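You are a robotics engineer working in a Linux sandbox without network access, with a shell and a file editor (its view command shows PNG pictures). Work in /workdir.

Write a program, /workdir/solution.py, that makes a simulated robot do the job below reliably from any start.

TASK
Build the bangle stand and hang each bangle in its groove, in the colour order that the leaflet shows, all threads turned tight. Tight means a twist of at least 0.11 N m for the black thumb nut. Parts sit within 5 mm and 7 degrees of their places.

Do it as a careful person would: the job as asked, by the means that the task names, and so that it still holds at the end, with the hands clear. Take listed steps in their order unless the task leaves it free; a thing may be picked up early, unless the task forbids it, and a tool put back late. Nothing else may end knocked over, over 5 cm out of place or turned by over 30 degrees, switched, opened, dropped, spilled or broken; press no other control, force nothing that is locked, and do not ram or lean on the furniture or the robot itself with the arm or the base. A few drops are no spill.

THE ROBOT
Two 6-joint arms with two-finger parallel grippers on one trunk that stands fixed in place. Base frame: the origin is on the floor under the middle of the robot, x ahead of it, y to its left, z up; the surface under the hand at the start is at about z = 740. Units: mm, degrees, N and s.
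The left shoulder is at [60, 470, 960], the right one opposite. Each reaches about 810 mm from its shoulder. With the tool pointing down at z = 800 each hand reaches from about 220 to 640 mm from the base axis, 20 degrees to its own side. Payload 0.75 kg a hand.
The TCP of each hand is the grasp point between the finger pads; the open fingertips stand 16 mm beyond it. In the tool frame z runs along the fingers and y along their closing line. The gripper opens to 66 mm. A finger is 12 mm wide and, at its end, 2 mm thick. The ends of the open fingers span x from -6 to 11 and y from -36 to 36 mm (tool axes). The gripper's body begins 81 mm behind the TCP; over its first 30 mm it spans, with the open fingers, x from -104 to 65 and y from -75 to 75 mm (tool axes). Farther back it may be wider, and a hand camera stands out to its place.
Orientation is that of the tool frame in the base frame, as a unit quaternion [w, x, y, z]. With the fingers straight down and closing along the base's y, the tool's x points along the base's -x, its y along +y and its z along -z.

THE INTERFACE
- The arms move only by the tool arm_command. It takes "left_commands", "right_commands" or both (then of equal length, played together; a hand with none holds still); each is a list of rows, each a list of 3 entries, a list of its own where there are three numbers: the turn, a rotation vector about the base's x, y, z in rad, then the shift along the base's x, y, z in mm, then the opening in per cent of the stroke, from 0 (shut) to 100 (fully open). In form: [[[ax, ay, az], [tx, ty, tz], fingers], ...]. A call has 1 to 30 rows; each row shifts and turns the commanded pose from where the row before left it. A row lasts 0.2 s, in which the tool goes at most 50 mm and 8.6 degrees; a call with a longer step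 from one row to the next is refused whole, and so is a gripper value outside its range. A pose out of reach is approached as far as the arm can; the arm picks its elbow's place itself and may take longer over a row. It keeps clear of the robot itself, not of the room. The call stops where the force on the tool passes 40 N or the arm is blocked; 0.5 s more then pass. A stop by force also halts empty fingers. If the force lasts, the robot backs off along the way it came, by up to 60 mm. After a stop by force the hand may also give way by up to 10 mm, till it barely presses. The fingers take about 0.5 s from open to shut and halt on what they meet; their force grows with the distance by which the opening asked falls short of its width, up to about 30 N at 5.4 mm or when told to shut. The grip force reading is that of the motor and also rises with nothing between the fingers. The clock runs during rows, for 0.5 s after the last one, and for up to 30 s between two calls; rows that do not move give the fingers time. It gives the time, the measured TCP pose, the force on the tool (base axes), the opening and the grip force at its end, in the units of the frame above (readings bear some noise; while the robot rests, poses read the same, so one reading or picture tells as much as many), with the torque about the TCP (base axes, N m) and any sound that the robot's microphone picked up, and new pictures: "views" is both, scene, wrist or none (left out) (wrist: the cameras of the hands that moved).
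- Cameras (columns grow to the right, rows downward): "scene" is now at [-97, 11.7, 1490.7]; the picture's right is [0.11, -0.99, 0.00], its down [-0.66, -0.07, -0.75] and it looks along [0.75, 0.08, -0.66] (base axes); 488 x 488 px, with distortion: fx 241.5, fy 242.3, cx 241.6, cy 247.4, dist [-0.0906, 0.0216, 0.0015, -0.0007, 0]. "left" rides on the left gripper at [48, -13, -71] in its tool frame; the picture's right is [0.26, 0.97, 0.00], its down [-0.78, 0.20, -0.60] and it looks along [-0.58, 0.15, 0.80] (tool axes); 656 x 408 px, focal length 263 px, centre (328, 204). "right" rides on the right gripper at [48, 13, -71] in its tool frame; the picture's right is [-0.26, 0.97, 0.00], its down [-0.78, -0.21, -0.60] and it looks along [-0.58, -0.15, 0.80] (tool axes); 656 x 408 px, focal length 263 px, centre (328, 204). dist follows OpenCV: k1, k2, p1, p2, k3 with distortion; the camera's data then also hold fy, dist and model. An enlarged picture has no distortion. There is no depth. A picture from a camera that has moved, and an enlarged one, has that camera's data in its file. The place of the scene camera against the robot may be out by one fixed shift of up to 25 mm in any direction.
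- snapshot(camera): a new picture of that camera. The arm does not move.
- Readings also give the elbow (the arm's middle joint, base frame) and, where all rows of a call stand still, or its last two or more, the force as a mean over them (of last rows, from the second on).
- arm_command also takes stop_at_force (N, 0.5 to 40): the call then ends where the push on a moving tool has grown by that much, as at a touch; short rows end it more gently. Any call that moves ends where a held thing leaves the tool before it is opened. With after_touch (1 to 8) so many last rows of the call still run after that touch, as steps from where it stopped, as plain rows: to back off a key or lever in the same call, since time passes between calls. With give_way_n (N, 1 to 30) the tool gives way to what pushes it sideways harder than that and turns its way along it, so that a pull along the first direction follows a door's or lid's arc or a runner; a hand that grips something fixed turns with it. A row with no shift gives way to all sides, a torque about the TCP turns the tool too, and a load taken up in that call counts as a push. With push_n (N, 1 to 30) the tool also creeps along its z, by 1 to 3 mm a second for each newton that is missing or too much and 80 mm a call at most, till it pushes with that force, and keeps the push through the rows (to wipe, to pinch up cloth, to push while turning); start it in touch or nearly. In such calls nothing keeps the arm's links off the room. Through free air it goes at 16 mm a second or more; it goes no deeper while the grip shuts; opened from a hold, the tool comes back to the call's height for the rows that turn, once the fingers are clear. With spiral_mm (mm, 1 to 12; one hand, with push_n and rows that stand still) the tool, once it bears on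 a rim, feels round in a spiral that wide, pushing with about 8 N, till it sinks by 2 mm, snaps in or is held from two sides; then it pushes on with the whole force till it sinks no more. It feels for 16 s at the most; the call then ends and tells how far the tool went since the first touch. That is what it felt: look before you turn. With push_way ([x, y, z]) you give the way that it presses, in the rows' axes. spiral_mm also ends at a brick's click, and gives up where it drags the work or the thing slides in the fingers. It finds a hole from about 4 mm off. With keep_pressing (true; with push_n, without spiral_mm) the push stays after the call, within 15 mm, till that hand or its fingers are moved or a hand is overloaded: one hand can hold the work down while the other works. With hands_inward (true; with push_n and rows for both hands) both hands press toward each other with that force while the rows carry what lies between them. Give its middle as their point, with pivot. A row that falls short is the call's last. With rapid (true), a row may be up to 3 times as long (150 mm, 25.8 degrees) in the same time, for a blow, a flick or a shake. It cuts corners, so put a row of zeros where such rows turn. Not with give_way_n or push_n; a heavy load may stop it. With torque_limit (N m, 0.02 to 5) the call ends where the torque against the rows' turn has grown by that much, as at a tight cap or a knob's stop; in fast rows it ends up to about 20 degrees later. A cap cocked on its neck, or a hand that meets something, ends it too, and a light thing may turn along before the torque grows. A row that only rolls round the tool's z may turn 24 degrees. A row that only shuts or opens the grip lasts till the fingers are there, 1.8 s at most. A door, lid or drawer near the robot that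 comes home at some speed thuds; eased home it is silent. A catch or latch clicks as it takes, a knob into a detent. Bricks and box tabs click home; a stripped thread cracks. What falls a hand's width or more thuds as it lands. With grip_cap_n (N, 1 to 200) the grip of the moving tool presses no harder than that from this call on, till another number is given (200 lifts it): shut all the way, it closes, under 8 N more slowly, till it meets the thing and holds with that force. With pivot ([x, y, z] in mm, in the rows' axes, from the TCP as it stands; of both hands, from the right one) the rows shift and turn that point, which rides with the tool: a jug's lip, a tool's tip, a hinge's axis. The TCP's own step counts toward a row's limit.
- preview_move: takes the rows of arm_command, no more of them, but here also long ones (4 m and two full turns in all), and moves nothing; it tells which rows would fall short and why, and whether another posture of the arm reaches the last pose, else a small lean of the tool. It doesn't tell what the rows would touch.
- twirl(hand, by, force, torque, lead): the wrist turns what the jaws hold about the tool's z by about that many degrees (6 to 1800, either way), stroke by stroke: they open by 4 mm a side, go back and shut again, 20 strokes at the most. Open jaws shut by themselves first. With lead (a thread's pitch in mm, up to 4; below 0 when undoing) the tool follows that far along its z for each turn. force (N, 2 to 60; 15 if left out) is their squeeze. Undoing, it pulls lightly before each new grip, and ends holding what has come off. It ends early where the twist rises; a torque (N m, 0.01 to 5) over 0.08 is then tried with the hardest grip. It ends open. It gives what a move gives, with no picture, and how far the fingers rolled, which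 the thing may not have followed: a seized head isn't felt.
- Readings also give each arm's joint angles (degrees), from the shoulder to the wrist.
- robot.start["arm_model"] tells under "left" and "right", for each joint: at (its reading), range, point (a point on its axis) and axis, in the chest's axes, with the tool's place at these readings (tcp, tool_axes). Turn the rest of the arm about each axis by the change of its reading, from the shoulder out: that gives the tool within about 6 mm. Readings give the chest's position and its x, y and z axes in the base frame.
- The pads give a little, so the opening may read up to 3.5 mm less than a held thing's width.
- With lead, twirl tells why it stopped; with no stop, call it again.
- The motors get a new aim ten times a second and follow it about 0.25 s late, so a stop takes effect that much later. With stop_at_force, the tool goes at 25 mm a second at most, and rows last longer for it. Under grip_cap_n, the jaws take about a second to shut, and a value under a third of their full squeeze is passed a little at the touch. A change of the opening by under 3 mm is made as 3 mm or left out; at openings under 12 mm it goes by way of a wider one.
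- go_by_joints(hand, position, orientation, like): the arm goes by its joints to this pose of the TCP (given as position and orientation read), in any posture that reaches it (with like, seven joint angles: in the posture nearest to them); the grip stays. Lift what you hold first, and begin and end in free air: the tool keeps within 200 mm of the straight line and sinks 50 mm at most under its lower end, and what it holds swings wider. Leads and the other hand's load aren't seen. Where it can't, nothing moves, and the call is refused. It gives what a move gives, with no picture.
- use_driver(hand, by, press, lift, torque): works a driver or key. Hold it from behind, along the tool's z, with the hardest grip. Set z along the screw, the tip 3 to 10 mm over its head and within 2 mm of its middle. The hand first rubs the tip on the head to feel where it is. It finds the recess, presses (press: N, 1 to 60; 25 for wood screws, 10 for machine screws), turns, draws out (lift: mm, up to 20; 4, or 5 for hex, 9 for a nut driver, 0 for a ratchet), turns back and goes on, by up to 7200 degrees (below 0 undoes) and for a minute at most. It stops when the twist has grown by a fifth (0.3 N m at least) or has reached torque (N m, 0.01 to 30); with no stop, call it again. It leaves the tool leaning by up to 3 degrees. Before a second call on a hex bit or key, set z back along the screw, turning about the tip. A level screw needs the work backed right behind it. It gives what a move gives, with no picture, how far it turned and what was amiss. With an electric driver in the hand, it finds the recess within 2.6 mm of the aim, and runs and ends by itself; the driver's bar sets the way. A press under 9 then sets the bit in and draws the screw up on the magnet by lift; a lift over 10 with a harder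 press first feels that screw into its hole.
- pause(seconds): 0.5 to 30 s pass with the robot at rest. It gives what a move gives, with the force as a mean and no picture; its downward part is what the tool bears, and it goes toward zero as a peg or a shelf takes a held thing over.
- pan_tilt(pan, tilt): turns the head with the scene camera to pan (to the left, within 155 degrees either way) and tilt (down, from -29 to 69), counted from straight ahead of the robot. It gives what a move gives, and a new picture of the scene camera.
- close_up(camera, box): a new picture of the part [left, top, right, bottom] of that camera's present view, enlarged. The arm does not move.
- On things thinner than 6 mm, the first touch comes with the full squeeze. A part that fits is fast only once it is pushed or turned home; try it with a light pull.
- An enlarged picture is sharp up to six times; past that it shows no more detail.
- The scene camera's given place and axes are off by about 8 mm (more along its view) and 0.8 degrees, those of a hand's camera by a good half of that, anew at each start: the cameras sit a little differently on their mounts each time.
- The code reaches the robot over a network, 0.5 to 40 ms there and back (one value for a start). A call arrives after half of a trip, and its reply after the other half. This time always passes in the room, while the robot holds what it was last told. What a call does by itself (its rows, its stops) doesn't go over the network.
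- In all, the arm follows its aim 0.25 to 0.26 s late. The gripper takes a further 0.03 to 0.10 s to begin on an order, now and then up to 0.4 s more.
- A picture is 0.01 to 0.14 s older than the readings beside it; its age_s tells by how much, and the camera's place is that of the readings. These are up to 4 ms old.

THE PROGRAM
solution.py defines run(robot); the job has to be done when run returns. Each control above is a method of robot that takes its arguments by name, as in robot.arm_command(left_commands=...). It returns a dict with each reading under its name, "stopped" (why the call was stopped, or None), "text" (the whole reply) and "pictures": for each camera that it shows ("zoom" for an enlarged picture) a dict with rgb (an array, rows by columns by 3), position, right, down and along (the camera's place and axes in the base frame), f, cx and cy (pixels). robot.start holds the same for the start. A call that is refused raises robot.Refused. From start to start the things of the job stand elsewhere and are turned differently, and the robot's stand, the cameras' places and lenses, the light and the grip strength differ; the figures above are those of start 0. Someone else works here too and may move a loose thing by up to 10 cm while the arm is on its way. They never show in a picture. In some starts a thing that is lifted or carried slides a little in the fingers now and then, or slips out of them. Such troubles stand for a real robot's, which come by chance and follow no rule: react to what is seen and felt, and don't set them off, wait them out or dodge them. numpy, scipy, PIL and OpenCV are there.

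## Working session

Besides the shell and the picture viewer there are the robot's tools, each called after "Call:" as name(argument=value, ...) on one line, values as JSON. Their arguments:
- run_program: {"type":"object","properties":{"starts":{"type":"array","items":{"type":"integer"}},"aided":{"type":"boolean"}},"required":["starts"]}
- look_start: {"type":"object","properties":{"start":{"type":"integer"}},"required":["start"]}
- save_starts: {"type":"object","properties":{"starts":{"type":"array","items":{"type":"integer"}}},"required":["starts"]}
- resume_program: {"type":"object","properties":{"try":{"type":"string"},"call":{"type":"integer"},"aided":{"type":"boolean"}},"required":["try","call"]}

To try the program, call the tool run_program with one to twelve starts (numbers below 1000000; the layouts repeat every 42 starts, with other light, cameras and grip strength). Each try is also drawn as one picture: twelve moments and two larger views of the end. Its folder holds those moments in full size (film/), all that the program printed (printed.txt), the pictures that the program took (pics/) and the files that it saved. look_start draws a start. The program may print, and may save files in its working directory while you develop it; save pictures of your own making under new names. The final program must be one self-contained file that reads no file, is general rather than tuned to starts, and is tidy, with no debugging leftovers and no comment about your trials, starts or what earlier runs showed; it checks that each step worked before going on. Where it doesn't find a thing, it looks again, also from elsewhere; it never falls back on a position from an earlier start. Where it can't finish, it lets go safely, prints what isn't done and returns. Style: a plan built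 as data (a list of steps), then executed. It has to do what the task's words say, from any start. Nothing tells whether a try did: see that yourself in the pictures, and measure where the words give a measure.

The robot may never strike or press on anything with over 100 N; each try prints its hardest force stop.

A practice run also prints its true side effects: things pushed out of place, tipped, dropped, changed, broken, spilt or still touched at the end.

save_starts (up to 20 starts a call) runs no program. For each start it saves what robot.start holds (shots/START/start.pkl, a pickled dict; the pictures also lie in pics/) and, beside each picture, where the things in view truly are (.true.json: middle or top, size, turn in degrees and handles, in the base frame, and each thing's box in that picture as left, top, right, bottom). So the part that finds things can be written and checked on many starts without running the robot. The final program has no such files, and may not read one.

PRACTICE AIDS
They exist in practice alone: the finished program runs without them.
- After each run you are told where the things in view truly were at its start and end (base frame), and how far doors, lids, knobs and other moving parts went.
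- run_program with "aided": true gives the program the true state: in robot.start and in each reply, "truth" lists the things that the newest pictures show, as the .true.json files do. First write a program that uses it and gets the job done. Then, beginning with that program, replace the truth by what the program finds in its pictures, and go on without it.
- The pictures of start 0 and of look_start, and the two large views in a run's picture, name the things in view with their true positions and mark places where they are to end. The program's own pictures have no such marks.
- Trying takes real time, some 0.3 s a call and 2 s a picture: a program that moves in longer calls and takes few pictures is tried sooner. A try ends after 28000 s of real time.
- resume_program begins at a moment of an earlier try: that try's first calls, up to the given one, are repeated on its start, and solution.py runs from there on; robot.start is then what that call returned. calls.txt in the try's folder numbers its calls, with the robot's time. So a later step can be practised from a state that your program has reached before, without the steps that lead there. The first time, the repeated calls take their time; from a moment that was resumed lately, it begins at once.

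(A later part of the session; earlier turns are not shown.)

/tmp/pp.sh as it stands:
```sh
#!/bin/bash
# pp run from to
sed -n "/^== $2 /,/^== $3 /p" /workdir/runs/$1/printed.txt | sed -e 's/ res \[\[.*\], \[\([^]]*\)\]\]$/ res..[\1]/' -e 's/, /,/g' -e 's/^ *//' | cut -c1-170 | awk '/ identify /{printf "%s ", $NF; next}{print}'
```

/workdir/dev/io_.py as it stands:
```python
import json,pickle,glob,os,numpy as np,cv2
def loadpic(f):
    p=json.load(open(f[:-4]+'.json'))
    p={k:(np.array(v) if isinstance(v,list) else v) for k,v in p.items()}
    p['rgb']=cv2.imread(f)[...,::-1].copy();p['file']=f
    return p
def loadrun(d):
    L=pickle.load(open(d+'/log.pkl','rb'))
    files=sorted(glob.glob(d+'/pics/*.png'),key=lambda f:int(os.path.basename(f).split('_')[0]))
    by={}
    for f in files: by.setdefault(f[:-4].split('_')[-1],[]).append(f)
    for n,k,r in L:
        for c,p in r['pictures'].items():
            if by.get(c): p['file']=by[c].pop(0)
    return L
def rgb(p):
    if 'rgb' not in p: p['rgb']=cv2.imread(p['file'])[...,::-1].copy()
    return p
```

```bash
cd /workdir; cat src/70_skills.py src/80_plan.py
```

```text
# ------------------------------------------------------------ getting ready

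def clear_view(bench):
    for arm in bench.arms:
        arm.follow(paced(arm, [arm.q, arm.joints_for(PARK[arm.hand])])).go()


def level_head(bench):
    """Find the foot, and correct the head's height and tilt so that the foot lies level on the table."""
    seen = bench.search_foot(spread([1, 1, 4], 20)).pose
    upright = turn_about(bench.head.pose[:3, 3], np.cross(seen[:3, 2], EZ))
    correction = shift(z=FOOT_TOP - (upright @ seen)[2, 3]) @ upright
    bench.head.pose, seen = correction @ bench.head.pose, correction @ seen
    bench.foot.pose, bench.foot.place = level(seen[:3, 3], yaw_of(seen[:3, 0])), "foot"


def find_tray(bench, overview, side):
    """A tray's pose, from its dark floor and then its wooden rim, and a view of it."""
    _, rough = find_rectangle(overview, is_darker, TRAY_HALF, 200, 25, shift(470, 300 * side, TRAY_FLOOR),
                              (150, 110), 4.0, range(-24, 25, 6))
    view = bench.look(bench.head, square(rough[:3, 3], 150, 60), 20)
    _, pose = find_rectangle(view, is_wood, TRAY_HALF, 6, 6, level(rough[:3, 3]), 60, 2.0, range(-24, 25, 2))
    score, pose = find_rectangle(view, is_wood, TRAY_HALF, 5, 5, pose, 6, 1.5, np.arange(-1.5, 2, 0.5))
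    if score < 0.1:
        raise Trouble("a tray is not in sight")
    return pose


def find_leaflet(overview, tray):
    """The leaflet stands behind a tray: its lower edge is a dark line, and its print is busy."""
    _, pose = find_line(overview, shift(tray[0, 3] + 240, tray[1, 3] + 40, TABLE), (110, 150), range(-12, 26), dark_line)
    colour, valid = overview.plan(pose @ turned(y=-75) @ shift(x=140), (110, 400), 4.0)
    busy = (np.abs(np.diff(colour.mean(-1), axis=1)).clip(0, 8) * valid[:, 1:]).mean(1)
    return pose @ shift(y=4 * np.convolve(busy, np.ones(100), "same").argmax() - 400)


def fill_slots(bench, parts, slots):
    """Tell which of these parts stands in which slot of a holder."""
    view = bench.look(bench.head, np.vstack([put(slot, part.shape.corners) for slot in slots for part in parts]), 15)
    scores = np.array([likeness(view, part.shape, slots, bench.things()) for part in parts])
    for row, column in zip(*linear_sum_assignment(-scores)):
        parts[row].pose = slots[column]
    for part in parts:
        guess = Guess(part.shape, part.pose, spread(2, [2, 2, 1])).fit([view], bench.things(part), (6, 3, 2))
        part.pose = guess.pose if guess.share > 0.2 else None


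def survey(bench):
    overview = bench.look(bench.head, WORK_AREA, 0)
    left, right = (find_tray(bench, overview, side) for side in (1, -1))
    _, bench.edge = find_line(overview, shift((left + right)[0, 3] / 2 - 220, 0, TABLE), (80, 300), range(-4, 5), brightening)
    bench.fixtures = [(TRAY, left), (POST_HOLDER, left), (TRAY, right), (RACK, right), (SIGN_HOLDER, right),
                      (LEAFLET, find_leaflet(overview, right))]
    trays = {"post": left, "roll": left, "bangle": right, "nut": right, "sign": right}
    bench.parts = [bench.foot] + [Part(place.part, trays[place.part.split()[-1]][:3, 3]) for place in PLACES.values()]
    for family, slots in (("post", POST_SLOTS), ("bangle", RACK_SLOTS), ("sign", SIGN_SLOTS)):
        fill_slots(bench, [part for part in bench.parts if part.name.endswith(family)],
                   [trays[family] @ slot for slot in slots])
    for part in bench.parts:
        if part.pose is None:
            bench.find(part, bench.head, part.seen, 230)


def calibration_poses(bench, arm):
    """Poses in which a hand's camera sees the foot, with the joints as different as may be."""
    space, toward = bench.space(arm), yaw_of(bench.foot.pose[:3, 3] - arm.shoulder)
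    for swing, tilt, height in ((0, 0, 1010), (-65, 12, 960), (-50, -22, 930), (0, 30, 900),
                                (55, -20, 960), (70, 20, 990), (20, -10, 900), (-25, 35, 1000),
                                (30, 35, 950), (-35, 25, 880), (10, 20, 1060)):
        pose = tool_pose([0, 0, height], toward + swing, tilt)
        eye, sight = put(pose, arm.mount[:3, 3]), pose[:3, :3] @ unit([-0.33, 0, 1])
        pose[:2, 3] = (bench.foot.pose[:3, 3] - eye - sight * (FOOT_TOP - eye[2]) / sight[2])[:2]
        for nearer in range(0, 200, 10):
            option = shift(*-nearer * heading(toward)) @ pose
            q = arm.joints_for(option)
            if within_range(q, 8) and min(space.gap(*body) for body in moving_bodies(arm, q)) >= ROOMY:
                yield option
                break


def calibrate(bench, hand):
    """Learn where an arm and its camera truly are, from views of its fingers and of the foot."""
    arm = next(arm for arm in bench.arms if arm.hand == hand)
    for number, pose in enumerate(islice(calibration_poses(bench, arm), 7)):
        bench.travel(arm, pose, 40.0)
        if number == 0:
            arm.sight_fingers()
        bench.locate_foot()
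        arm.sight(FOOT, bench.foot.pose, bench.things(bench.foot))
    bench.park(arm)
    if sum(q is not None for q, *_ in arm.sights) < 4:
        raise Trouble(f"the {hand} camera does not see the foot")


def reach_in(arm, tool, grasp, force=FULL_GRIP):
    """Close in on a grasp from the standoff, and shut the jaws on it."""
    for back, step in ((13, 15), (0, 5)):
        pose = tool @ shift(z=-back)
        arm.line(pose, step).go().settle(pose, within=1.3, turn_within=1.5, tries=3)
    width = arm.grip(force)
    if not -min(2.5, 0.7 * grasp.width) < width - grasp.width < (3 if grasp.lean is IDENTITY else 7):
        let_go(arm, grasp.opening)
        raise Trouble(f"the {arm.hand} hand closed to {width:.0f} mm instead of {grasp.width:.0f}")


def let_go(arm, opening, back=STANDOFF):
    """Take all strain off, open the jaws and draw back."""
    arm.load = None
    arm.relax().jaws(opening).go(free=False)
    poses = [arm.pose @ shift(z=-share * back) for share in (1, 0.7, 0.4)]
    arm.line(next((pose for pose in poses if within_range(arm.joints_for(pose))), arm.pose), 10).go()


def slide_foot(bench, arm, grasp, path):
    """Pull the foot along a path. It trails the soft arm, so each pull is reckoned from where it has got to."""
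    bench.park(bench.other(arm))
    arm.opening = grasp.opening
    bench.travel(arm, bench.foot.pose @ grasp.pose @ shift(z=-STANDOFF))
    planned = bench.foot.pose
    bench.locate_foot()
    guess = Guess(FOOT, bench.foot.pose, spread(1, 3)).fit([arm.look()], bench.things(bench.foot))
    if guess.share < 0.4 or apart(planned, bench.foot.pose)[0] > 8:
        raise Trouble("the foot is no longer where it was")
    reach_in(arm, guess.pose @ grasp.pose, grasp)
    hold, lead = inv(bench.foot.pose) @ arm.pose, bench.foot.pose
    for goal in path[1:-1:2] + 5 * path[-1:]:
        before, lead, grip = lead, goal @ inv(bench.foot.pose) @ lead, inv(arm.pose) @ bench.foot.pose
        count = int(max(np.divide(apart(before, lead), (10, 5)))) + 1
        joints = [arm.joints_for(blend(before, lead, (i + 1) / count) @ hold) for i in range(count)]
        if not all(within_range(q) for q in joints) or not near(lead, goal, 50, 25):
            break
        trailing = arm.follow(joints).go(free=False).pose @ grip
        bench.locate_foot(level(np.r_[trailing[:2, 3], FOOT_TOP], yaw_of(trailing[:3, 0])))
        if near(bench.foot.pose, path[-1], 4, 2):
            break
    let_go(arm, grasp.opening)


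def bring_foot(bench):
    """Slide and turn the foot to where both arms can work over it."""
    for part in bench.parts:
        if part.pose is None:
            bench.seek(part)
    for done in range(6):
        bench.locate_foot()
        floor = FootMap(bench)
        for arm, grasp, region, goal in floor.strokes(0.7 * done ** 2):
            tool = bench.foot.pose @ grasp.pose
            if tightness(Space(bench.things(bench.foot)), arm, [tool, tool @ shift(z=-STANDOFF)], grasp.opening) < np.inf:
                slide_foot(bench, arm, grasp, floor.path(region, goal))
                break
        else:
            return


# ---------------------------------------------------------------- assembly

def pick_visit(bench, arm, part, pose):
    way = part.kind.lift * EZ if part.kind.gates or not part.place else 8 * EZ
    return Visit(Space(bench.things(part)), arm, pose, way, part.kind.symmetries, part.kind.grasps, taking=True)


def place_visit(bench, arm, part, name, grasps):
    end, start = put(target := bench.target(name), way_in(name))
    return Visit(Space(bench.things(part)), arm, frame(target[:3, :3], end), start - end,
                 part.kind.symmetries, grasps, tilt=0 if part.kind.gates else 30)


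def direct_choice(bench, part, pose, name):
    """The best way to take a part at a pose and bring it to a place without letting go."""
    return min((choose(pick_visit(bench, arm, part, pose), place_visit(bench, arm, part, name, part.kind.grasps))
                for arm in bench.arms), key=first)


def free_rests(bench, part):
    """Poses in which a part can be put down with room around it, those nearest to the stand first."""
    space, trays = Space(bench.things(part)), [pose[1, 3] for shape, pose in bench.fixtures if shape is TRAY]
    spots = [np.array([bench.edge[0, 3] + x, y, 0]) for x in range(45, 330, 30) for y in np.arange(min(trays) - 90, max(trays), 30)]
    for spot in sorted(spots, key=lambda spot: norm((spot - bench.foot.pose[:3, 3])[:2] * [1.5, 1])):
        spot[2] = bench.ground(spot)
        for rest, yaws in part.kind.rests:
            steady = np.ptp(put(rest, part.shape.corners)[:, 2]) < 40
            for yaw in range(0, int(yaws[-1]) + 1, 45) if steady else ():
                pose = level(spot, yaw) @ shift(*-put(rest, part.shape.middle)[:2]) @ rest
                corners = put(pose, part.shape.corners)
                if (corners[:, 0].min() > bench.edge[0, 3] + 15 and space.gap(part.shape, shift(z=14) @ pose) > 13
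                        and all(bench.ground(corner) == spot[2] for corner in corners[::5])):
                    yield pose


def take(bench, part, choice):
    arm, grasp = choice.arm, choice.grasp
    bench.watch(bench.other(arm))
    planned = part.pose @ choice.symmetries[0]
    part.pose, arm.opening = planned, grasp.opening
    bench.travel(arm, planned @ grasp.pose @ grasp.lean @ shift(z=-STANDOFF))
    seen = bench.sight_part(arm, part)
    if not near(seen, planned, 14, 20):
        part.pose = seen
        raise Trouble(f"the {part.name} lies otherwise than it seemed")
    tool, lift = seen @ grasp.pose @ grasp.lean, part.kind.lift if part.kind.gates or not part.place else 8
    reach_in(arm, tool, grasp, FULL_GRIP if grasp.lean is IDENTITY else 8)
    arm.load, arm.held, arm.grasp, part.place = part, inv(grasp.pose), grasp, None
    arm.line(shift(z=lift) @ tool, 10).go(free=False)
    if arm.squeeze != FULL_GRIP:
        arm.grip()


def put_down(bench, arm, pose=None):
    """Set the held part down: at a pose, or wherever there is room."""
    part, grasp = arm.load, arm.grasp._replace(pose=inv(arm.held))
    for pose in islice(free_rests(bench, part), 60) if pose is None else [pose]:
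        choice = choose(Visit(bench.space(arm), arm, shift(z=1) @ pose, 30 * EZ, part.kind.symmetries, [grasp]), effort=60)
        if choice.arm:
            tool = pose @ choice.symmetries[0] @ grasp.pose
            bench.travel(arm, shift(z=30) @ tool)
            arm.line(shift(z=6) @ tool, 8).go().settle(shift(z=6) @ tool, within=2, turn_within=2, tries=2)
            arm.push(tool, -2 * EZ, tool[:3, 3])
            part.pose = pose
            return let_go(arm, grasp.opening)
    raise Trouble(f"there is no room to put the {part.name} down")


def detour(bench, part, name):
    """Put a part down in a pose from which it can go to its place; failing that, in another way than it lies."""
    picks, fallback = [pick_visit(bench, arm, part, part.pose) for arm in bench.arms], None
    for pose in islice(free_rests(bench, part), 80):
        choice = min((choose(pick, Visit(pick.space, pick.arm, shift(z=1) @ pose, 30 * EZ, pick.symmetries, pick.grasps),
                             effort=80) for pick in picks), key=first)
        if choice.arm and direct_choice(bench, part, pose, name).arm:
            fallback = choice, pose
            break
        if choice.arm and not fallback and apart(likest(part.kind, pose, part.pose), part.pose)[1] > 40:
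            fallback = choice, pose
    if not fallback:
        raise Trouble(f"the {part.name} cannot be taken where it lies")
    take(bench, part, fallback[0])
    put_down(bench, fallback[0].arm, fallback[1])


def fetch(bench, name):
    """Have a part for a place in a hand, and return that arm."""
    for _ in range(4):
        holder = next((arm for arm in bench.arms if arm.load), None)
        if holder:
            return holder
        parts = [part for part in bench.parts if part.name == PLACES[name].part and part.place in (None, name)]
        for part in parts:
            if part.pose is None:
                bench.seek(part)
        parts = [part for part in parts if part.place] or [part for part in parts if part.pose is not None]
        if not parts:
            raise Trouble(f"the {PLACES[name].part} is nowhere to be seen")
        choice, part = min(((direct_choice(bench, part, part.pose, name), part) for part in parts), key=lambda pair: pair[0].cost)
        if choice.arm:
            take(bench, part, choice)
        else:
            detour(bench, part, name)
    raise Trouble(f"there is no way to bring the {PLACES[name].part} to its place")


class Fitting:
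    """A held part on its way into a place. Points are given in the place's frame, for the part's origin."""

    def __init__(self, bench, arm, name):
        self.bench, self.arm, self.name, self.kind = bench, arm, name, arm.load.kind
        self.end, self.start = way_in(name)
        self.symmetry = inv(likest(self.kind, arm.pose @ arm.held, bench.target(name))) @ arm.pose @ arm.held

    def tool(self, point):
        return self.bench.target(self.name) @ shift(*point) @ self.symmetry @ inv(self.arm.held)

    def where(self):
        return put(inv(self.bench.target(self.name)), (self.arm.pose @ self.arm.held)[:3, 3])

    def measure(self):
        self.bench.measure_load(self.arm, self.name)

    def settle(self, point, **options):
        tip = point + EZ * self.kind.shape.corners[:, 2].min() * bool(self.kind.gates)
        return self.arm.settle(self.tool(point), put(self.bench.target(self.name), tip), **options)

    def under_way(self):
        """Whether the part is between the start of its way and the end, or on its roll."""
        way, here = self.start - self.end, self.where() - self.end
        along = here @ unit(way)
        upright = apart(self.symmetry, inv(self.bench.target(self.name)) @ self.arm.pose @ self.arm.held)[1] < 10
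        return upright and -25 < along < norm(way) - 10 and norm(here - along * unit(way)) < 15

    def approach(self):
        """Bring the part to the start of its way in, and see how it sits in the hand there."""
        if self.under_way():
            return self.measure()
        for _ in range(3):
            self.bench.locate_foot()
            grasp = self.arm.grasp._replace(pose=inv(self.arm.held))
            choice = choose(place_visit(self.bench, self.arm, self.arm.load, self.name, [grasp]))
            if not choice.arm:
                put_down(self.bench, self.arm)
                raise Trouble("the part cannot be brought to its place as it is held")
            self.symmetry = choice.symmetries[0]
            planned = self.tool(self.start)
            self.bench.travel(self.arm, planned)
            self.bench.locate_foot()
            self.measure()
            if near(self.tool(self.start), planned, 12, 7):
                return

    def enter(self, gate):
        """Line the part up just over a gate and ease it in; if it lands on the rim, try a little to the side."""
        for offset in [0 * EX] * 2 + [0.9 * heading(yaw) for yaw in (0, 180, 90, 270)]:
            self.arm.line(self.tool((gate + 4) * EZ), 6).go()
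            self.settle((gate + 3) * EZ, within=1.2, weights=(1, 1, 0.6), tries=3)
            self.measure()
            self.settle(offset + (gate + 1.5) * EZ, within=0.5, turn_within=1.0, weights=(1, 1, 0.35))
            self.settle(offset + (gate - 5) * EZ, within=0.6, turn_within=1.5, weights=(1, 1, 0.4), tries=4, free=False)
            if self.where()[2] < gate - 3:
                return
        raise Trouble(f"the {self.arm.load.name} does not go in")

    def insert(self):
        for gate in self.kind.gates:
            if self.where()[2] > gate - 4:
                self.enter(gate)
        for force, rock in ((4, 0 * EX), (9, 1.5 * EX), (9, -1.5 * EX), (12, 1.5 * EY), (12, -1.5 * EY)):
            tip = self.bench.target(self.name)[:3, 3]
            self.arm.line(self.tool(self.end), 4).go(free=False)
            self.arm.push(turn_about(tip, rad(rock)) @ self.tool(self.end), -force * EZ, tip)
            self.measure()
            if self.where()[2] < self.end[2] + 2:
                return
            if self.where()[2] > self.kind.gates[-1] - 2:
                break
        raise Trouble(f"the {self.arm.load.name} does not go home")

    def thread(self):
        """Pass a bangle over its roll, clear of it, and lower it into the groove."""
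        if not self.under_way():
            self.arm.line(self.tool(self.start), 10).go()
            self.settle(self.start, within=2.0, turn_within=2.5, tries=3)
        self.arm.line(self.tool(self.end), 10).go()
        self.measure()
        self.settle(self.end - 3 * EZ, within=1.5, turn_within=1.5, tries=3)
        self.settle(5.5 * EZ, within=1.2, turn_within=1.5, tries=3, free=False)


def mount(bench, name):
    """Fetch a part, put it in its place, let go, and see that it sits there."""
    arm = fetch(bench, name)
    part, fitting = arm.load, Fitting(bench, arm, name)
    bench.watch(bench.other(arm))
    fitting.approach()
    fitting.insert() if part.kind.gates else fitting.thread()
    part.pose, part.place = bench.target(name) @ shift(z=part.kind.stop), name
    let_go(arm, arm.grasp.opening)
    bench.inspect(arm, name)
    distance, angle = bench.misfit(name, part.kind.stop)
    if distance > 3.5 or angle > (10 if part.kind.stop else 5.5):
        raise Trouble(f"the {name} sits {distance:.1f} mm and {angle:.1f} degrees from its place")


NUT_OPENING, NUT_DEPTH = 35, 2.8


def turning_range(bench, nut):
    """The arm, the slant and the range of yaws with which a nut is best turned."""
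    space, options = Space(bench.things(nut)), [(np.inf,)]
    for tilt, arm in product(sorted(range(-24, 25, 6), key=abs), bench.arms):
        if (tilt / 9) ** 2 > min(options, key=first)[0]:
            break
        yaws = yaw_of(nut.pose[:3, 3] - arm.shoulder) + np.arange(150, -151, -15)
        tools = np.array([[pinch(nut.pose[:3, 3], yaw, tilt, NUT_DEPTH) @ shift(z=z) for z in (6, -24)] for yaw in yaws])
        costs = reach_cost(arm, tools[:, 0, :3, 3] - (HAND + 6) * tools[:, 0, :3, 2])
        costs = np.array([cost if cost == np.inf else cost + tightness(space, arm, pair @ shift(z=-3), NUT_OPENING)
                          for cost, pair in zip(costs, tools)])
        runs, count = ndimage.label(costs < np.inf)
        for run in range(1, count + 1):
            if (runs == run).sum() > 3:
                span = np.ptp(yaws[runs == run])
                options.append((400 / span + (tilt / 9) ** 2 + 0.3 * costs[runs == run].mean(), arm, tilt, yaws[runs == run]))
    if len(options) == 1:
        raise Trouble("no arm can turn the nut")
    _, arm, tilt, yaws = min(options, key=first)
    return arm, tilt, np.linspace(yaws[0], yaws[-1], int(np.ptp(yaws) / 19) + 2)


def tighten(bench, name):
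    """Run a nut down stroke by stroke, till the fingers slip on it under their hardest grip."""
    if not bench.mounted(name):
        mount(bench, name)
    nut = bench.mounted(name)
    arm, tilt, yaws = turning_range(bench, nut)
    bench.watch(bench.other(arm))
    arm.opening, stroke = NUT_OPENING, np.ptp(yaws) / 360
    bench.travel(arm, pinch(nut.pose[:3, 3], yaws[0], tilt, NUT_DEPTH) @ shift(z=-24))
    twists, turns, looked, tight = [], 0.0, -np.inf, 0
    while True:
        if turns - looked > 2 or tight >= 2:
            drift, looked = bench.inspect(arm, name), turns
            left = put(inv(bench.target(name)), nut.pose[:3, 3])[2]
            if left < 1.8 and (tight >= 2 or turns > THREAD + 3.5):
                return let_go(arm, NUT_OPENING, 30)
            if tight >= 4 or turns > 2 * THREAD + 2 or bench.misfit(name)[0] > THREAD + 4:
                let_go(arm, NUT_OPENING, 30)
                raise Trouble(f"the {name} does not run down")
            # The post wobbles in its hole, so the hand aims at the middle of that play.
            seat = put(drift, np.r_[put(bench.foot.pose, on_foot(name)[:3, 3])[:2], bench.target(name)[2, 3]])

        def tool(yaw):
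            height = np.clip(left - (turns - looked) - (yaws[0] - yaw) / 360, 0, THREAD)
            return pinch(seat + height * EZ, yaw, tilt, NUT_DEPTH)

        if apart(arm.pose, tool(yaws[0]))[0] > 8:
            arm.line(tool(yaws[0]), 6).go()
        arm.settle(tool(yaws[0]), within=1.5, turn_within=2.0, tries=3)
        joints = [arm.joints_for(tool(yaw)) for yaw in yaws]
        if not all(within_range(q) for q in joints):
            raise Trouble(f"the {name} is out of reach")
        arm.jaws(0).follow(joints[1:], rapid=True).go(free=False, rapid=True)
        if arm.width > 15:
            tight = tight + 1 if arm.moment[2] > min(np.median(twists or [1]), 0.075) + 0.09 else 0
            twists.append(arm.moment[2])
            turns += stroke
        else:
            looked, turns = -np.inf, turns + 0.2
        arm.relax().jaws(NUT_OPENING).follow(joints[-2::-1], rapid=True).go(rapid=True)


def review(bench):
    """Look over the bangles once more, and hang anew any that has left its groove."""
    for name, place in PLACES.items():
        if not KINDS[place.part].gates:
            if bench.mounted(name):
                for arm in bench.arms:
                    bench.watch(arm)
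                bench.inspect(bench.arm_near(bench.target(name)[:3, 3]), name)
            if not bench.mounted(name) or max(np.divide(bench.misfit(name), (4.5, 6.5))) > 1:
                mount(bench, name)


def rest_hands(bench):
    for arm in bench.arms:
        if arm.load:
            put_down(bench, arm)
    bench.park(*bench.arms)


def recover(bench):
    """After trouble: note what has been dropped, and take empty hands away from whatever they are at."""
    for arm in bench.arms:
        arm.cancel()
        if arm.load and not arm.holds():
            arm.load.lose((arm.pose @ arm.held)[:3, 3])
            arm.load = None
        if not arm.load and bench.fixtures and bench.space(arm).gap(*arm.bodies()[0]) < 8:
            let_go(arm, max(arm.opening, arm.width + 12))


# ---------------------------------------------------------------- the plan

Step = namedtuple("Step", "title action arguments", defaults=((),))
ATTEMPTS = 5


def steps_for(name):
    yield Step(f"put the {name} in its place", mount, (name,))
    if PLACES[name].part == "nut":
        yield Step(f"turn the {name} tight", tighten, (name,))


PLAN = [
    Step("take the hands out of the view", clear_view),
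    Step("find the foot", level_head),
    Step("find the parts", survey),
    *[Step(f"calibrate the {hand} arm", calibrate, (hand,)) for hand in SIDE],
    Step("set the foot where both arms reach it", bring_foot),
    *[step for name in PLACES for step in steps_for(name)],
    Step("check the stand", review),
]
LAST_STEP = Step("take the hands away", rest_hands)


def carry_out(bench, step, refused):
    """Try a step till it has worked. Returns whether it has."""
    for attempt in range(ATTEMPTS):
        try:
            if attempt:
                recover(bench)
            step.action(bench, *step.arguments)
            return True
        except (Trouble, refused) as trouble:
            print(f"Trying to {step.title}: {trouble}")
    return False


def run(robot):
    bench, steps = Bench(robot), list(PLAN)
    while steps and carry_out(bench, steps[0], robot.Refused):
        steps.pop(0)
    with suppress(Trouble, robot.Refused):
        recover(bench)
    if not carry_out(bench, LAST_STEP, robot.Refused):
        steps.append(LAST_STEP)
    print("Not done: " + "; ".join(step.title for step in steps) if steps else "The stand is built and the bangles hang.")
```

```bash
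cd /workdir; cat dev/rp.py; cat dev/trial.py; cat /tmp/mock_a.txt | tail -8 | cut -c1-200; ps aux | grep python | head
```

```text
"dev: replay of the matches of a real run"
import sys,pickle;sys.path.insert(0,'/workdir/dev')
import lib
from lib import *
from io_ import *
class Run:
    def __init__(s,name):
        s.dir='/workdir/runs/'+name;s.L=loadrun(s.dir);s.M=pickle.load(open(s.dir+'/matches.pkl','rb'))
        s.base=min([v[0] for m in s.M for v in m[3]] or [0]);s.base=0 if s.base<len(s.L) and s.base<10 else s.find_base()
    def find_base(s):
        import re
        return int(re.search(r'\(call (\d+)',open(s.dir+'/printed.txt').read()).group(1))
    def pic(s,call):
        return rgb(dict(next(iter(s.L[call-s.base][2]['pictures'].values()))))
    def cam(s,call): return s.L[call-s.base][1]['camera']
    def view(s,v):
        call,(meta,white),pose,slack,blind=v;V=View(s.pic(call),pose,white);V.slack=slack;V.call=call;V.cam=s.cam(call)
        h,w=V.blind[::4,::4].shape;V.blind=cv2.resize(np.unpackbits(blind)[:h*w].reshape(h,w),tuple(V.size),interpolation=cv2.INTER_NEAREST);return V
    def shape(s,n): return KINDS[n].shape if n in KINDS else getattr(lib,n)
    def get(s,i):
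        step,who,G,V,O,reaches,d=s.M[i]
        return [Guess(s.shape(g[0]),g[1],g[2],g[3]) for g in G],[s.view(v) for v in V],[(s.shape(n),p) for n,p in O],reaches
    def where(s,name=None,who=None,call=None,cam=None):
        return [i for i,m in enumerate(s.M) if (name is None or m[2][0][0].endswith(name)) and (who is None or m[1] in who.split()) and (call is None or call in [v[0] for v in m[3]]) and (cam is None or s.cam(m[3][0][0]) in cam)]
    def truth(s,call,name):
        for n,k,r in s.L[call-s.base::-1]:
            t=r.get('truth');t=t.get('things',t) if isinstance(t,dict) else t
            f=[x for x in t or [] if name in x['name']]
            if f: return f
    def mark(s,i):
        from rec import Rec
        class R: start={};Refused=Exception
        rb=Rec(R());return rb.load(s.dir.split('runs/')[1]+f'/mark_{i}.pkl')
def show(G,V,O,D=None,H=408):
    return np.hstack([cv2.resize(draw(v,[(g.shape,m@g.pose) for g in G],others=[(s,m@p) for s,p in O]),None,fx=H/v.size[1],fy=H/v.size[1],interpolation=cv2.INTER_AREA) for v,m in zip(V,D or [IDENTITY]*len(V))])
def found(G,v,O,reach,D=IDENTITY,sc=1,only=None):
    im=cv2.resize(np.clip(v.image,0,255).astype(np.uint8)[...,::-1],None,fx=sc,fy=sc,interpolation=cv2.INTER_CUBIC)
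    for n,p,k,f,nn,o in traces(G,v,D,O,reach):
        if only is not None and n!=only: continue
        for a,b,kk in zip(v.project(put(D@G[n].pose,p)),f,k):
            a,b=(tuple(np.round(((x+.5)*sc-.5)*8).astype(int)) for x in (a,b));c=[(0,0,255),(255,0,0),(0,255,0)][kk];cv2.line(im,a,b,c,1,cv2.LINE_AA,3);cv2.circle(im,b,10,c,-1,cv2.LINE_AA,3)
    return im
"dev: runs the plan with logging"
import sys,os,time,pickle,traceback;sys.path.insert(0,'/workdir/dev')
os.environ['OMP_NUM_THREADS']=os.environ['OPENBLAS_NUM_THREADS']='1'
import lib
from lib import *
from rec import Rec
cv2.setNumThreads(1)
S={'rb':None,'n':0,'step':'','matches':[]}
def say(*a): print(f"  {S['rb'].calls():4d}",*a,flush=True)
def r1(v): return np.round(np.asarray(v,float),1).tolist()
def name_of(shape): return next((n for n,k in KINDS.items() if k.shape is shape),None) or next((n for n in('TRAY','POST_HOLDER','RACK','SIGN_HOLDER','LEAFLET') if getattr(lib,n) is shape),'?')
def wrapm(cls,name):
    def deco(f):
        old=getattr(cls,name);setattr(cls,name,lambda *a,**k:f(old,*a,**k))
    return deco
@wrapm(View,'__init__')
def _(old,self,p,pose,white): old(self,p,pose,white);self.call=S['rb'].calls();self.meta=({k:p[k] for k in('f','cx','cy')},white)
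@wrapm(lib,'match')
def _(old,guesses,views,others=(),reaches=(12,6,3,2)):
    d=old(guesses,views,others,reaches);S['last']=(guesses,views,others,d)
    S['matches'].append((S['step'],next(n for n in (sys._getframe(i).f_code.co_name for i in range(2,6)) if n not in('fit','<listcomp>')),[(name_of(g.shape),g.start,g.doubt,g.about,g.pose,g.share,g.count) for g in guesses],[(v.call,v.meta,v.pose,v.slack,np.packbits(v.blind[::4,::4])) for v in views],[(name_of(s),p) for s,p in others if name_of(s)!='?'],reaches,d))
    return d
def overlay(tag):
    guesses,views,others,d=S['last'];ims=[]
    for v,m in zip(views,d):
        items=[(g.shape,m@g.pose) for g in guesses];ims.append(cv2.resize(draw(v,items,others=[(s,m@p) for s,p in others]),None,fx=408/v.size[1],fy=408/v.size[1],interpolation=cv2.INTER_AREA))
    cv2.imwrite(f"o{S['rb'].calls():04d}_{tag}.jpg",np.hstack(ims),[1,88])
@wrapm(Bench,'measure')
def _(old,self,arm,part,pose,name,doubt):
    g,d=old(self,arm,part,pose,name,doubt);G,_,_,D=S['last'];T=self.target(name);rel=inv(T)@likest(part.kind,g.pose,T)
    say('measure',[(round(float(x.share),2),int(x.count)) for x in G],'chg',r1(apart(g.pose,pose)),'at',r1(rel[:3,3]),r1(deg(rotvec(rel))),'drift',[r1(norm(put(m,g.about)-g.about)) for m in D],'par',r1(apart(G[1].pose,G[1].start)));overlay(name.replace(' ','_'));return g,d
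@wrapm(Bench,'sight_part')
def _(old,self,arm,part):
    P=part.pose;seen=old(self,arm,part);G,V,O,D=S['last'];g=Guess(part.shape,seen,EXACT).fit(V,O,(2,))
    say('sight_part',r1(put(seen,part.shape.middle)-put(P,part.shape.middle)),r1(apart(seen,P)[1]),round(g.share,2),g.count);overlay('take');return seen
@wrapm(Bench,'find')
def _(old,self,part,cam,c,reach):
    r=old(self,part,cam,c,reach);say('find',part.name,r1(c),r and (r1(part.pose[:3,3]),r1(part.pose[2,:3])));return r
@wrapm(Bench,'identify')
def _(old,self,part,view,spot,reach,starts=()):
    r=old(self,part,view,spot,reach,starts);say('  identify',part.name,r1(spot),round(r[0],2));return r
@wrapm(Bench,'locate_foot')
def _(old,self,expected=None):
    P=self.foot.pose;old(self,expected);g=S['last'][0][0]
    if self.foot.pose is not P or g.share<.6: say('foot',r1(self.foot.pose[:2,3]),r1(yaw_of(self.foot.pose[:3,0])),round(g.share,2),'vs expected',r1(apart(self.foot.pose,P if expected is None else expected)))
@wrapm(Arm,'sight')
def _(old,self,*a):
    P=self.pose;ok=old(self,*a);g=S['last'][0][0];res=[]
    for q,rd,m,i in self.sights:
        c,_=self.camera_slopes(q,rd);res.append(r1(apart(m,c)))
    say('sight',self.hand,ok,round(g.share,2),g.count,'chg',r1(apart(P,self.pose)),'res',res if len(res)>7 else res[-1:]);return ok
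@wrapm(Arm,'settle')
def _(old,self,pose,point=None,**k):
    c=S['rb'].calls();local=np.zeros(3) if point is None else put(inv(pose),point);m0=twist(pose@inv(self.pose),put(self.pose,local))
    ok=old(self,pose,point,**k);m=twist(pose@inv(self.pose),put(self.pose,local))
    if S['rb'].calls()>c: say('settle',r1(-m0[3:]),'->',r1(-m[3:]),r1(deg(norm(m[:3]))),'n',S['rb'].calls()-c,'' if ok else 'NO')
    return ok
@wrapm(Arm,'go')
def _(old,self,free=True,**o):
    r=old(self,free,**o)
    if o.get('rapid') and not free: say('stroke w',self.width,'Mz',self.moment[2],'off',r1((self.pose-self.links_at(S['end']) [-1])[:3,3]))
    return r
@wrapm(Arm,'follow')
def _(old,self,path,rapid=False): S['end']=path[-1];return old(self,path,rapid)
@wrapm(Arm,'grip')
def _(old,self,*a): w=old(self,*a);say('grip',w);return w
@wrapm(Bench,'travel')
def _(old,self,arm,pose,*a):
    t=time.process_time();old(self,arm,pose,*a);say('travel',arm.hand,r1(pose[:3,3]),'tilt',round(angle_between(pose[:3,2],-EZ)),'q',deg(arm.q).round().astype(int).tolist(),'off',r1((arm.pose-pose)[:3,3]))
@wrapm(lib,'slide_foot')
def _(old,bench,arm,grasp,path):
    say('slide',arm.hand,r1(grasp.pose[:3,3]),'to',r1(path[-1][:2,3]),r1(yaw_of(path[-1][:3,0])),len(path));old(bench,arm,grasp,path)
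@wrapm(lib,'turning_range')
def _(old,bench,nut): r=old(bench,nut);say('turning',r[0].hand,r[1],r1(r[2][[0,-1]]));return r
def picture(b,tag):
    v=b.head.look(np.vstack([square(p[:3,3],140) for s,p in b.fixtures if s is TRAY]),0);cv2.imwrite(f'{tag}.jpg',draw(v,[t for t in b.things() if t[0] is not RACK],sc=2.5))
def trial(steps=None,mark=None,attempts=3,budget=4500):
    def run(robot):
        rb=S['rb']=Rec(robot);t0=time.time();lib.ATTEMPTS=attempts
        b=rb.load(mark) if mark else Bench(rb)
        try:
            for i,st in enumerate(PLAN+[LAST_STEP]):
                if steps and not steps(i,st): continue
                S['step']=st.title;t=next(r['t'] for _,_,r in rb.log[::-1] if 't' in r);print(f'== {i} {st.title} (call {rb.calls()}, sim {t:.0f}, real {time.time()-t0:.0f}, cpu {time.process_time():.0f})',flush=True)
                ok=carry_out(b,st,robot.Refused)
                if st.action is survey and ok: picture(b,'survey')
                if not ok:
                    print('GAVE UP');S['bad']=S.get('bad',0)+1
                    if S['bad']>2 or not(i==6 or i>=13): break
                    with suppress(Trouble): recover(b);rest_hands(b)
                if time.time()-t0>budget: print('OUT OF TIME');break
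                rb.mark(str(i),b)
        except Exception: traceback.print_exc(file=sys.stdout)
        finally: rb.save();pickle.dump(S['matches'],open('matches.pkl','wb'))
        print('real',round(time.time()-t0))
    return run
Trying to put the top nut in its place: the nut cannot be taken where it lies
Trying to put the top nut in its place: the nut cannot be taken where it lies
Trying to put the top nut in its place: the nut cannot be taken where it lies
Trying to put the top nut in its place: the nut cannot be taken where it lies
31 BAD put top nut 12 foot [425.  94.] 76 edge 330 t 500 cpu 46 calls 547 pics 293
Trying to put the short post in its place: the short post does not go home
Trying to put the low nut in its place: the nut lies otherwise than it seemed
35 OK foot [405.  49.] 87 edge 330 t 876 cpu 74 calls 916 pics 458
agent     5878  0.0  0.0   7696  3264 ?        S    22:42   0:00 timeout 3000 python t_mock.py 6 7 11 12 14 15 22 27 29 31 35 36
agent     6087  0.0  0.0   4320  2644 ?        S    22:59   0:00 grep python
```

```bash
cd /workdir; /tmp/pp.sh 029_start90 7 9 | head -70
```

```text
== 7 put the short post in its place (call 203,sim 163,real 373,cpu 18)
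204 travel right [550.0,-296.9,1036.3] tilt 44 q [4,48,31,47,106,-90] off [0.3,0.2,0.3]
205 foot [461.9,-45.7] 76.3 1.0 vs expected [0.9,0.0]
206 sight right True 0.87 206 chg [0.3,0.1] res..[0.2,0.1]
207 travel left [622.1,194.8,836.8] tilt 49 q [32,45,77,-60,28,81] off [-1.5,2.4,4.3]
208 sight_part [-0.2,2.2,0.3] 2.3 0.69 86
212 settle [-1.2,-1.1,0.7] -> [0.3,-0.7,2.0] 0.6 n 3 NO
216 settle [-0.8,0.5,-2.0] -> [0.2,0.1,-1.2] 0.2 n 3 
217 grip 14.7
219 travel left [429.7,-22.0,808.7] tilt 40 q [61,55,59,-44,54,-95] off [0.8,2.1,-3.0]
221 settle [2.1,1.3,-0.5] -> [0.8,-0.4,0.4] 0.8 n 1 
225 travel left [405.5,243.9,1036.3] tilt 44 q [15,-1,107,45,58,-79] off [-1.3,-1.4,-0.9]
227 sight left True 0.99 232 chg [0.3,0.0] res..[0.8,0.0]
228 travel right [417.2,-22.0,823.7] tilt 20 q [55,50,58,-17,62,-119] off [1.4,2.1,3.6]
0.33 Trying to put the short post in its place: the short post is no longer where it was
230 travel left [290.0,440.0,1060.0] tilt 0 q [6,-21,111,0,89,7] off [-1.1,-0.3,0.8]
231 travel right [290.0,-430.0,1060.0] tilt 0 q [10,-19,110,2,89,8] off [0.8,-1.2,-3.0]
0.37 0.45 0.29 0.0 0.39 0.0 239 find short post [436.2,-22.0,772.0] False
240 travel right [391.9,-91.2,976.7] tilt 9 q [47,29,66,2,78,-3] off [-0.3,0.4,-1.6]
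0.44 0.35 0.28 0.0 245 find short post [436.2,-22.0,772.0] False
246 travel right [290.0,-430.0,1060.0] tilt 0 q [10,-18,109,2,90,9] off [0.4,0.6,-2.1]
0.0 0.52 0.5 0.5 0.6 252 find short post [491.2,-130.0,740.0] False
0.47 0.0 0.44 0.0 0.4 0.5 259 find short post [491.2,130.0,740.0] False
0.0 0.0 0.0 0.0 0.0 265 find short post [741.2,-130.0,740.0] False
266 find short post [741.2,130.0,740.0] False
0.0 0.47 0.0 0.0 0.49 0.45 273 find short post [491.2,-390.0,740.0] False
0.52 0.62 0.0 0.0 0.27 0.39 280 find short post [491.2,390.0,740.0] False
0.0 0.0 0.0 0.0 0.43 0.0 287 find short post [741.2,-390.0,740.0] False
0.46 0.47 0.44 0.43 0.0 0.51 294 find short post [741.2,390.0,740.0] False
295 travel right [468.0,-163.6,987.2] tilt 1 q [35,40,43,2,98,-3] off [-1.1,-2.0,0.6]
0.38 0.0 0.0 0.32 0.0 301 find short post [491.2,-130.0,740.0] False
302 travel right [290.0,-430.0,1060.0] tilt 0 q [10,-18,109,2,90,9] off [1.0,0.5,0.0]
303 travel left [467.7,163.4,987.2] tilt 1 q [35,37,49,0,96,-1] off [-1.9,2.0,-1.9]
0.0 0.4 0.0 0.0 308 find short post [491.2,130.0,740.0] False
309 travel left [290.0,440.0,1060.0] tilt 0 q [7,-20,111,0,89,7] off [1.6,-1.7,0.2]
310 travel right [605.6,-210.6,934.7] tilt 29 q [24,39,59,2,53,-3] off [-0.5,-0.2,1.8]
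0.0 0.0 0.0 0.0 0.0 0.0 317 find short post [741.2,-130.0,740.0] False
318 travel right [290.0,-430.0,1060.0] tilt 0 q [10,-18,109,2,90,9] off [0.4,-0.4,-0.9]
319 travel left [560.4,231.0,984.2] tilt 29 q [24,24,75,1,52,-2] off [-0.5,1.8,1.1]
0.0 0.0 322 find short post [741.2,130.0,740.0] False
323 travel left [290.0,440.0,1060.0] tilt 0 q [6,-20,111,0,89,7] off [0.3,-1.3,-1.7]
Trying to put the short post in its place: the short post is nowhere to be seen
0.45 0.31 0.45 0.4 0.0 0.47 331 find short post [436.2,-22.0,772.0] False
332 travel right [391.9,-91.2,976.7] tilt 9 q [47,29,66,2,78,-3] off [-1.1,0.5,-1.1]
0.46 0.43 0.32 0.0 337 find short post [436.2,-22.0,772.0] False
338 travel right [290.0,-430.0,1060.0] tilt 0 q [10,-18,109,2,90,9] off [0.6,1.2,0.9]
0.0 0.51 0.46 0.55 0.58 344 find short post [491.2,-130.0,740.0] False
0.53 0.0 0.0 0.46 0.0 0.49 351 find short post [491.2,130.0,740.0] False
0.0 0.0 0.0 0.0 0.0 357 find short post [741.2,-130.0,740.0] False
358 find short post [741.2,130.0,740.0] False
0.0 0.5 0.0 0.0 0.49 364 find short post [491.2,-390.0,740.0] False
0.55 0.59 0.0 0.0 0.28 0.4 371 find short post [491.2,390.0,740.0] False
0.0 0.0 0.0 0.0 0.0 0.0 378 find short post [741.2,-390.0,740.0] False
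0.58 0.51 0.36 0.48 0.5 0.0 385 find short post [741.2,390.0,740.0] False
386 travel right [468.0,-163.6,987.2] tilt 1 q [36,40,44,1,98,-2] off [-2.9,1.0,-1.5]
0.39 0.0 0.0 0.0 0.39 392 find short post [491.2,-130.0,740.0] False
393 travel right [290.0,-430.0,1060.0] tilt 0 q [10,-18,108,2,91,9] off [0.6,-1.7,2.2]
394 travel left [467.7,163.4,987.2] tilt 1 q [35,37,49,0,96,-1] off [-1.9,2.0,0.1]
0.12 0.0 0.36 0.0 0.0 400 find short post [491.2,130.0,740.0] False
401 travel left [290.0,440.0,1060.0] tilt 0 q [7,-20,111,0,90,7] off [1.4,-1.4,1.4]
402 travel right [605.6,-210.6,934.7] tilt 29 q [24,40,59,2,53,-3] off [0.0,0.1,0.4]
0.0 0.0 0.0 0.0 0.0 0.0 409 find short post [741.2,-130.0,740.0] False
410 travel right [290.0,-430.0,1060.0] tilt 0 q [11,-18,109,1,90,10] off [1.7,1.5,-1.2]
411 travel left [560.4,231.0,984.2] tilt 29 q [24,24,76,1,52,-1] off [-1.3,2.5,-2.8]
0.0 0.0 414 find short post [741.2,130.0,740.0] False
415 travel left [290.0,440.0,1060.0] tilt 0 q [7,-20,111,0,89,7] off [2.4,-1.9,1.0]
Trying to put the short post in its place: the short post is nowhere to be seen
GAVE UP
real 774
```

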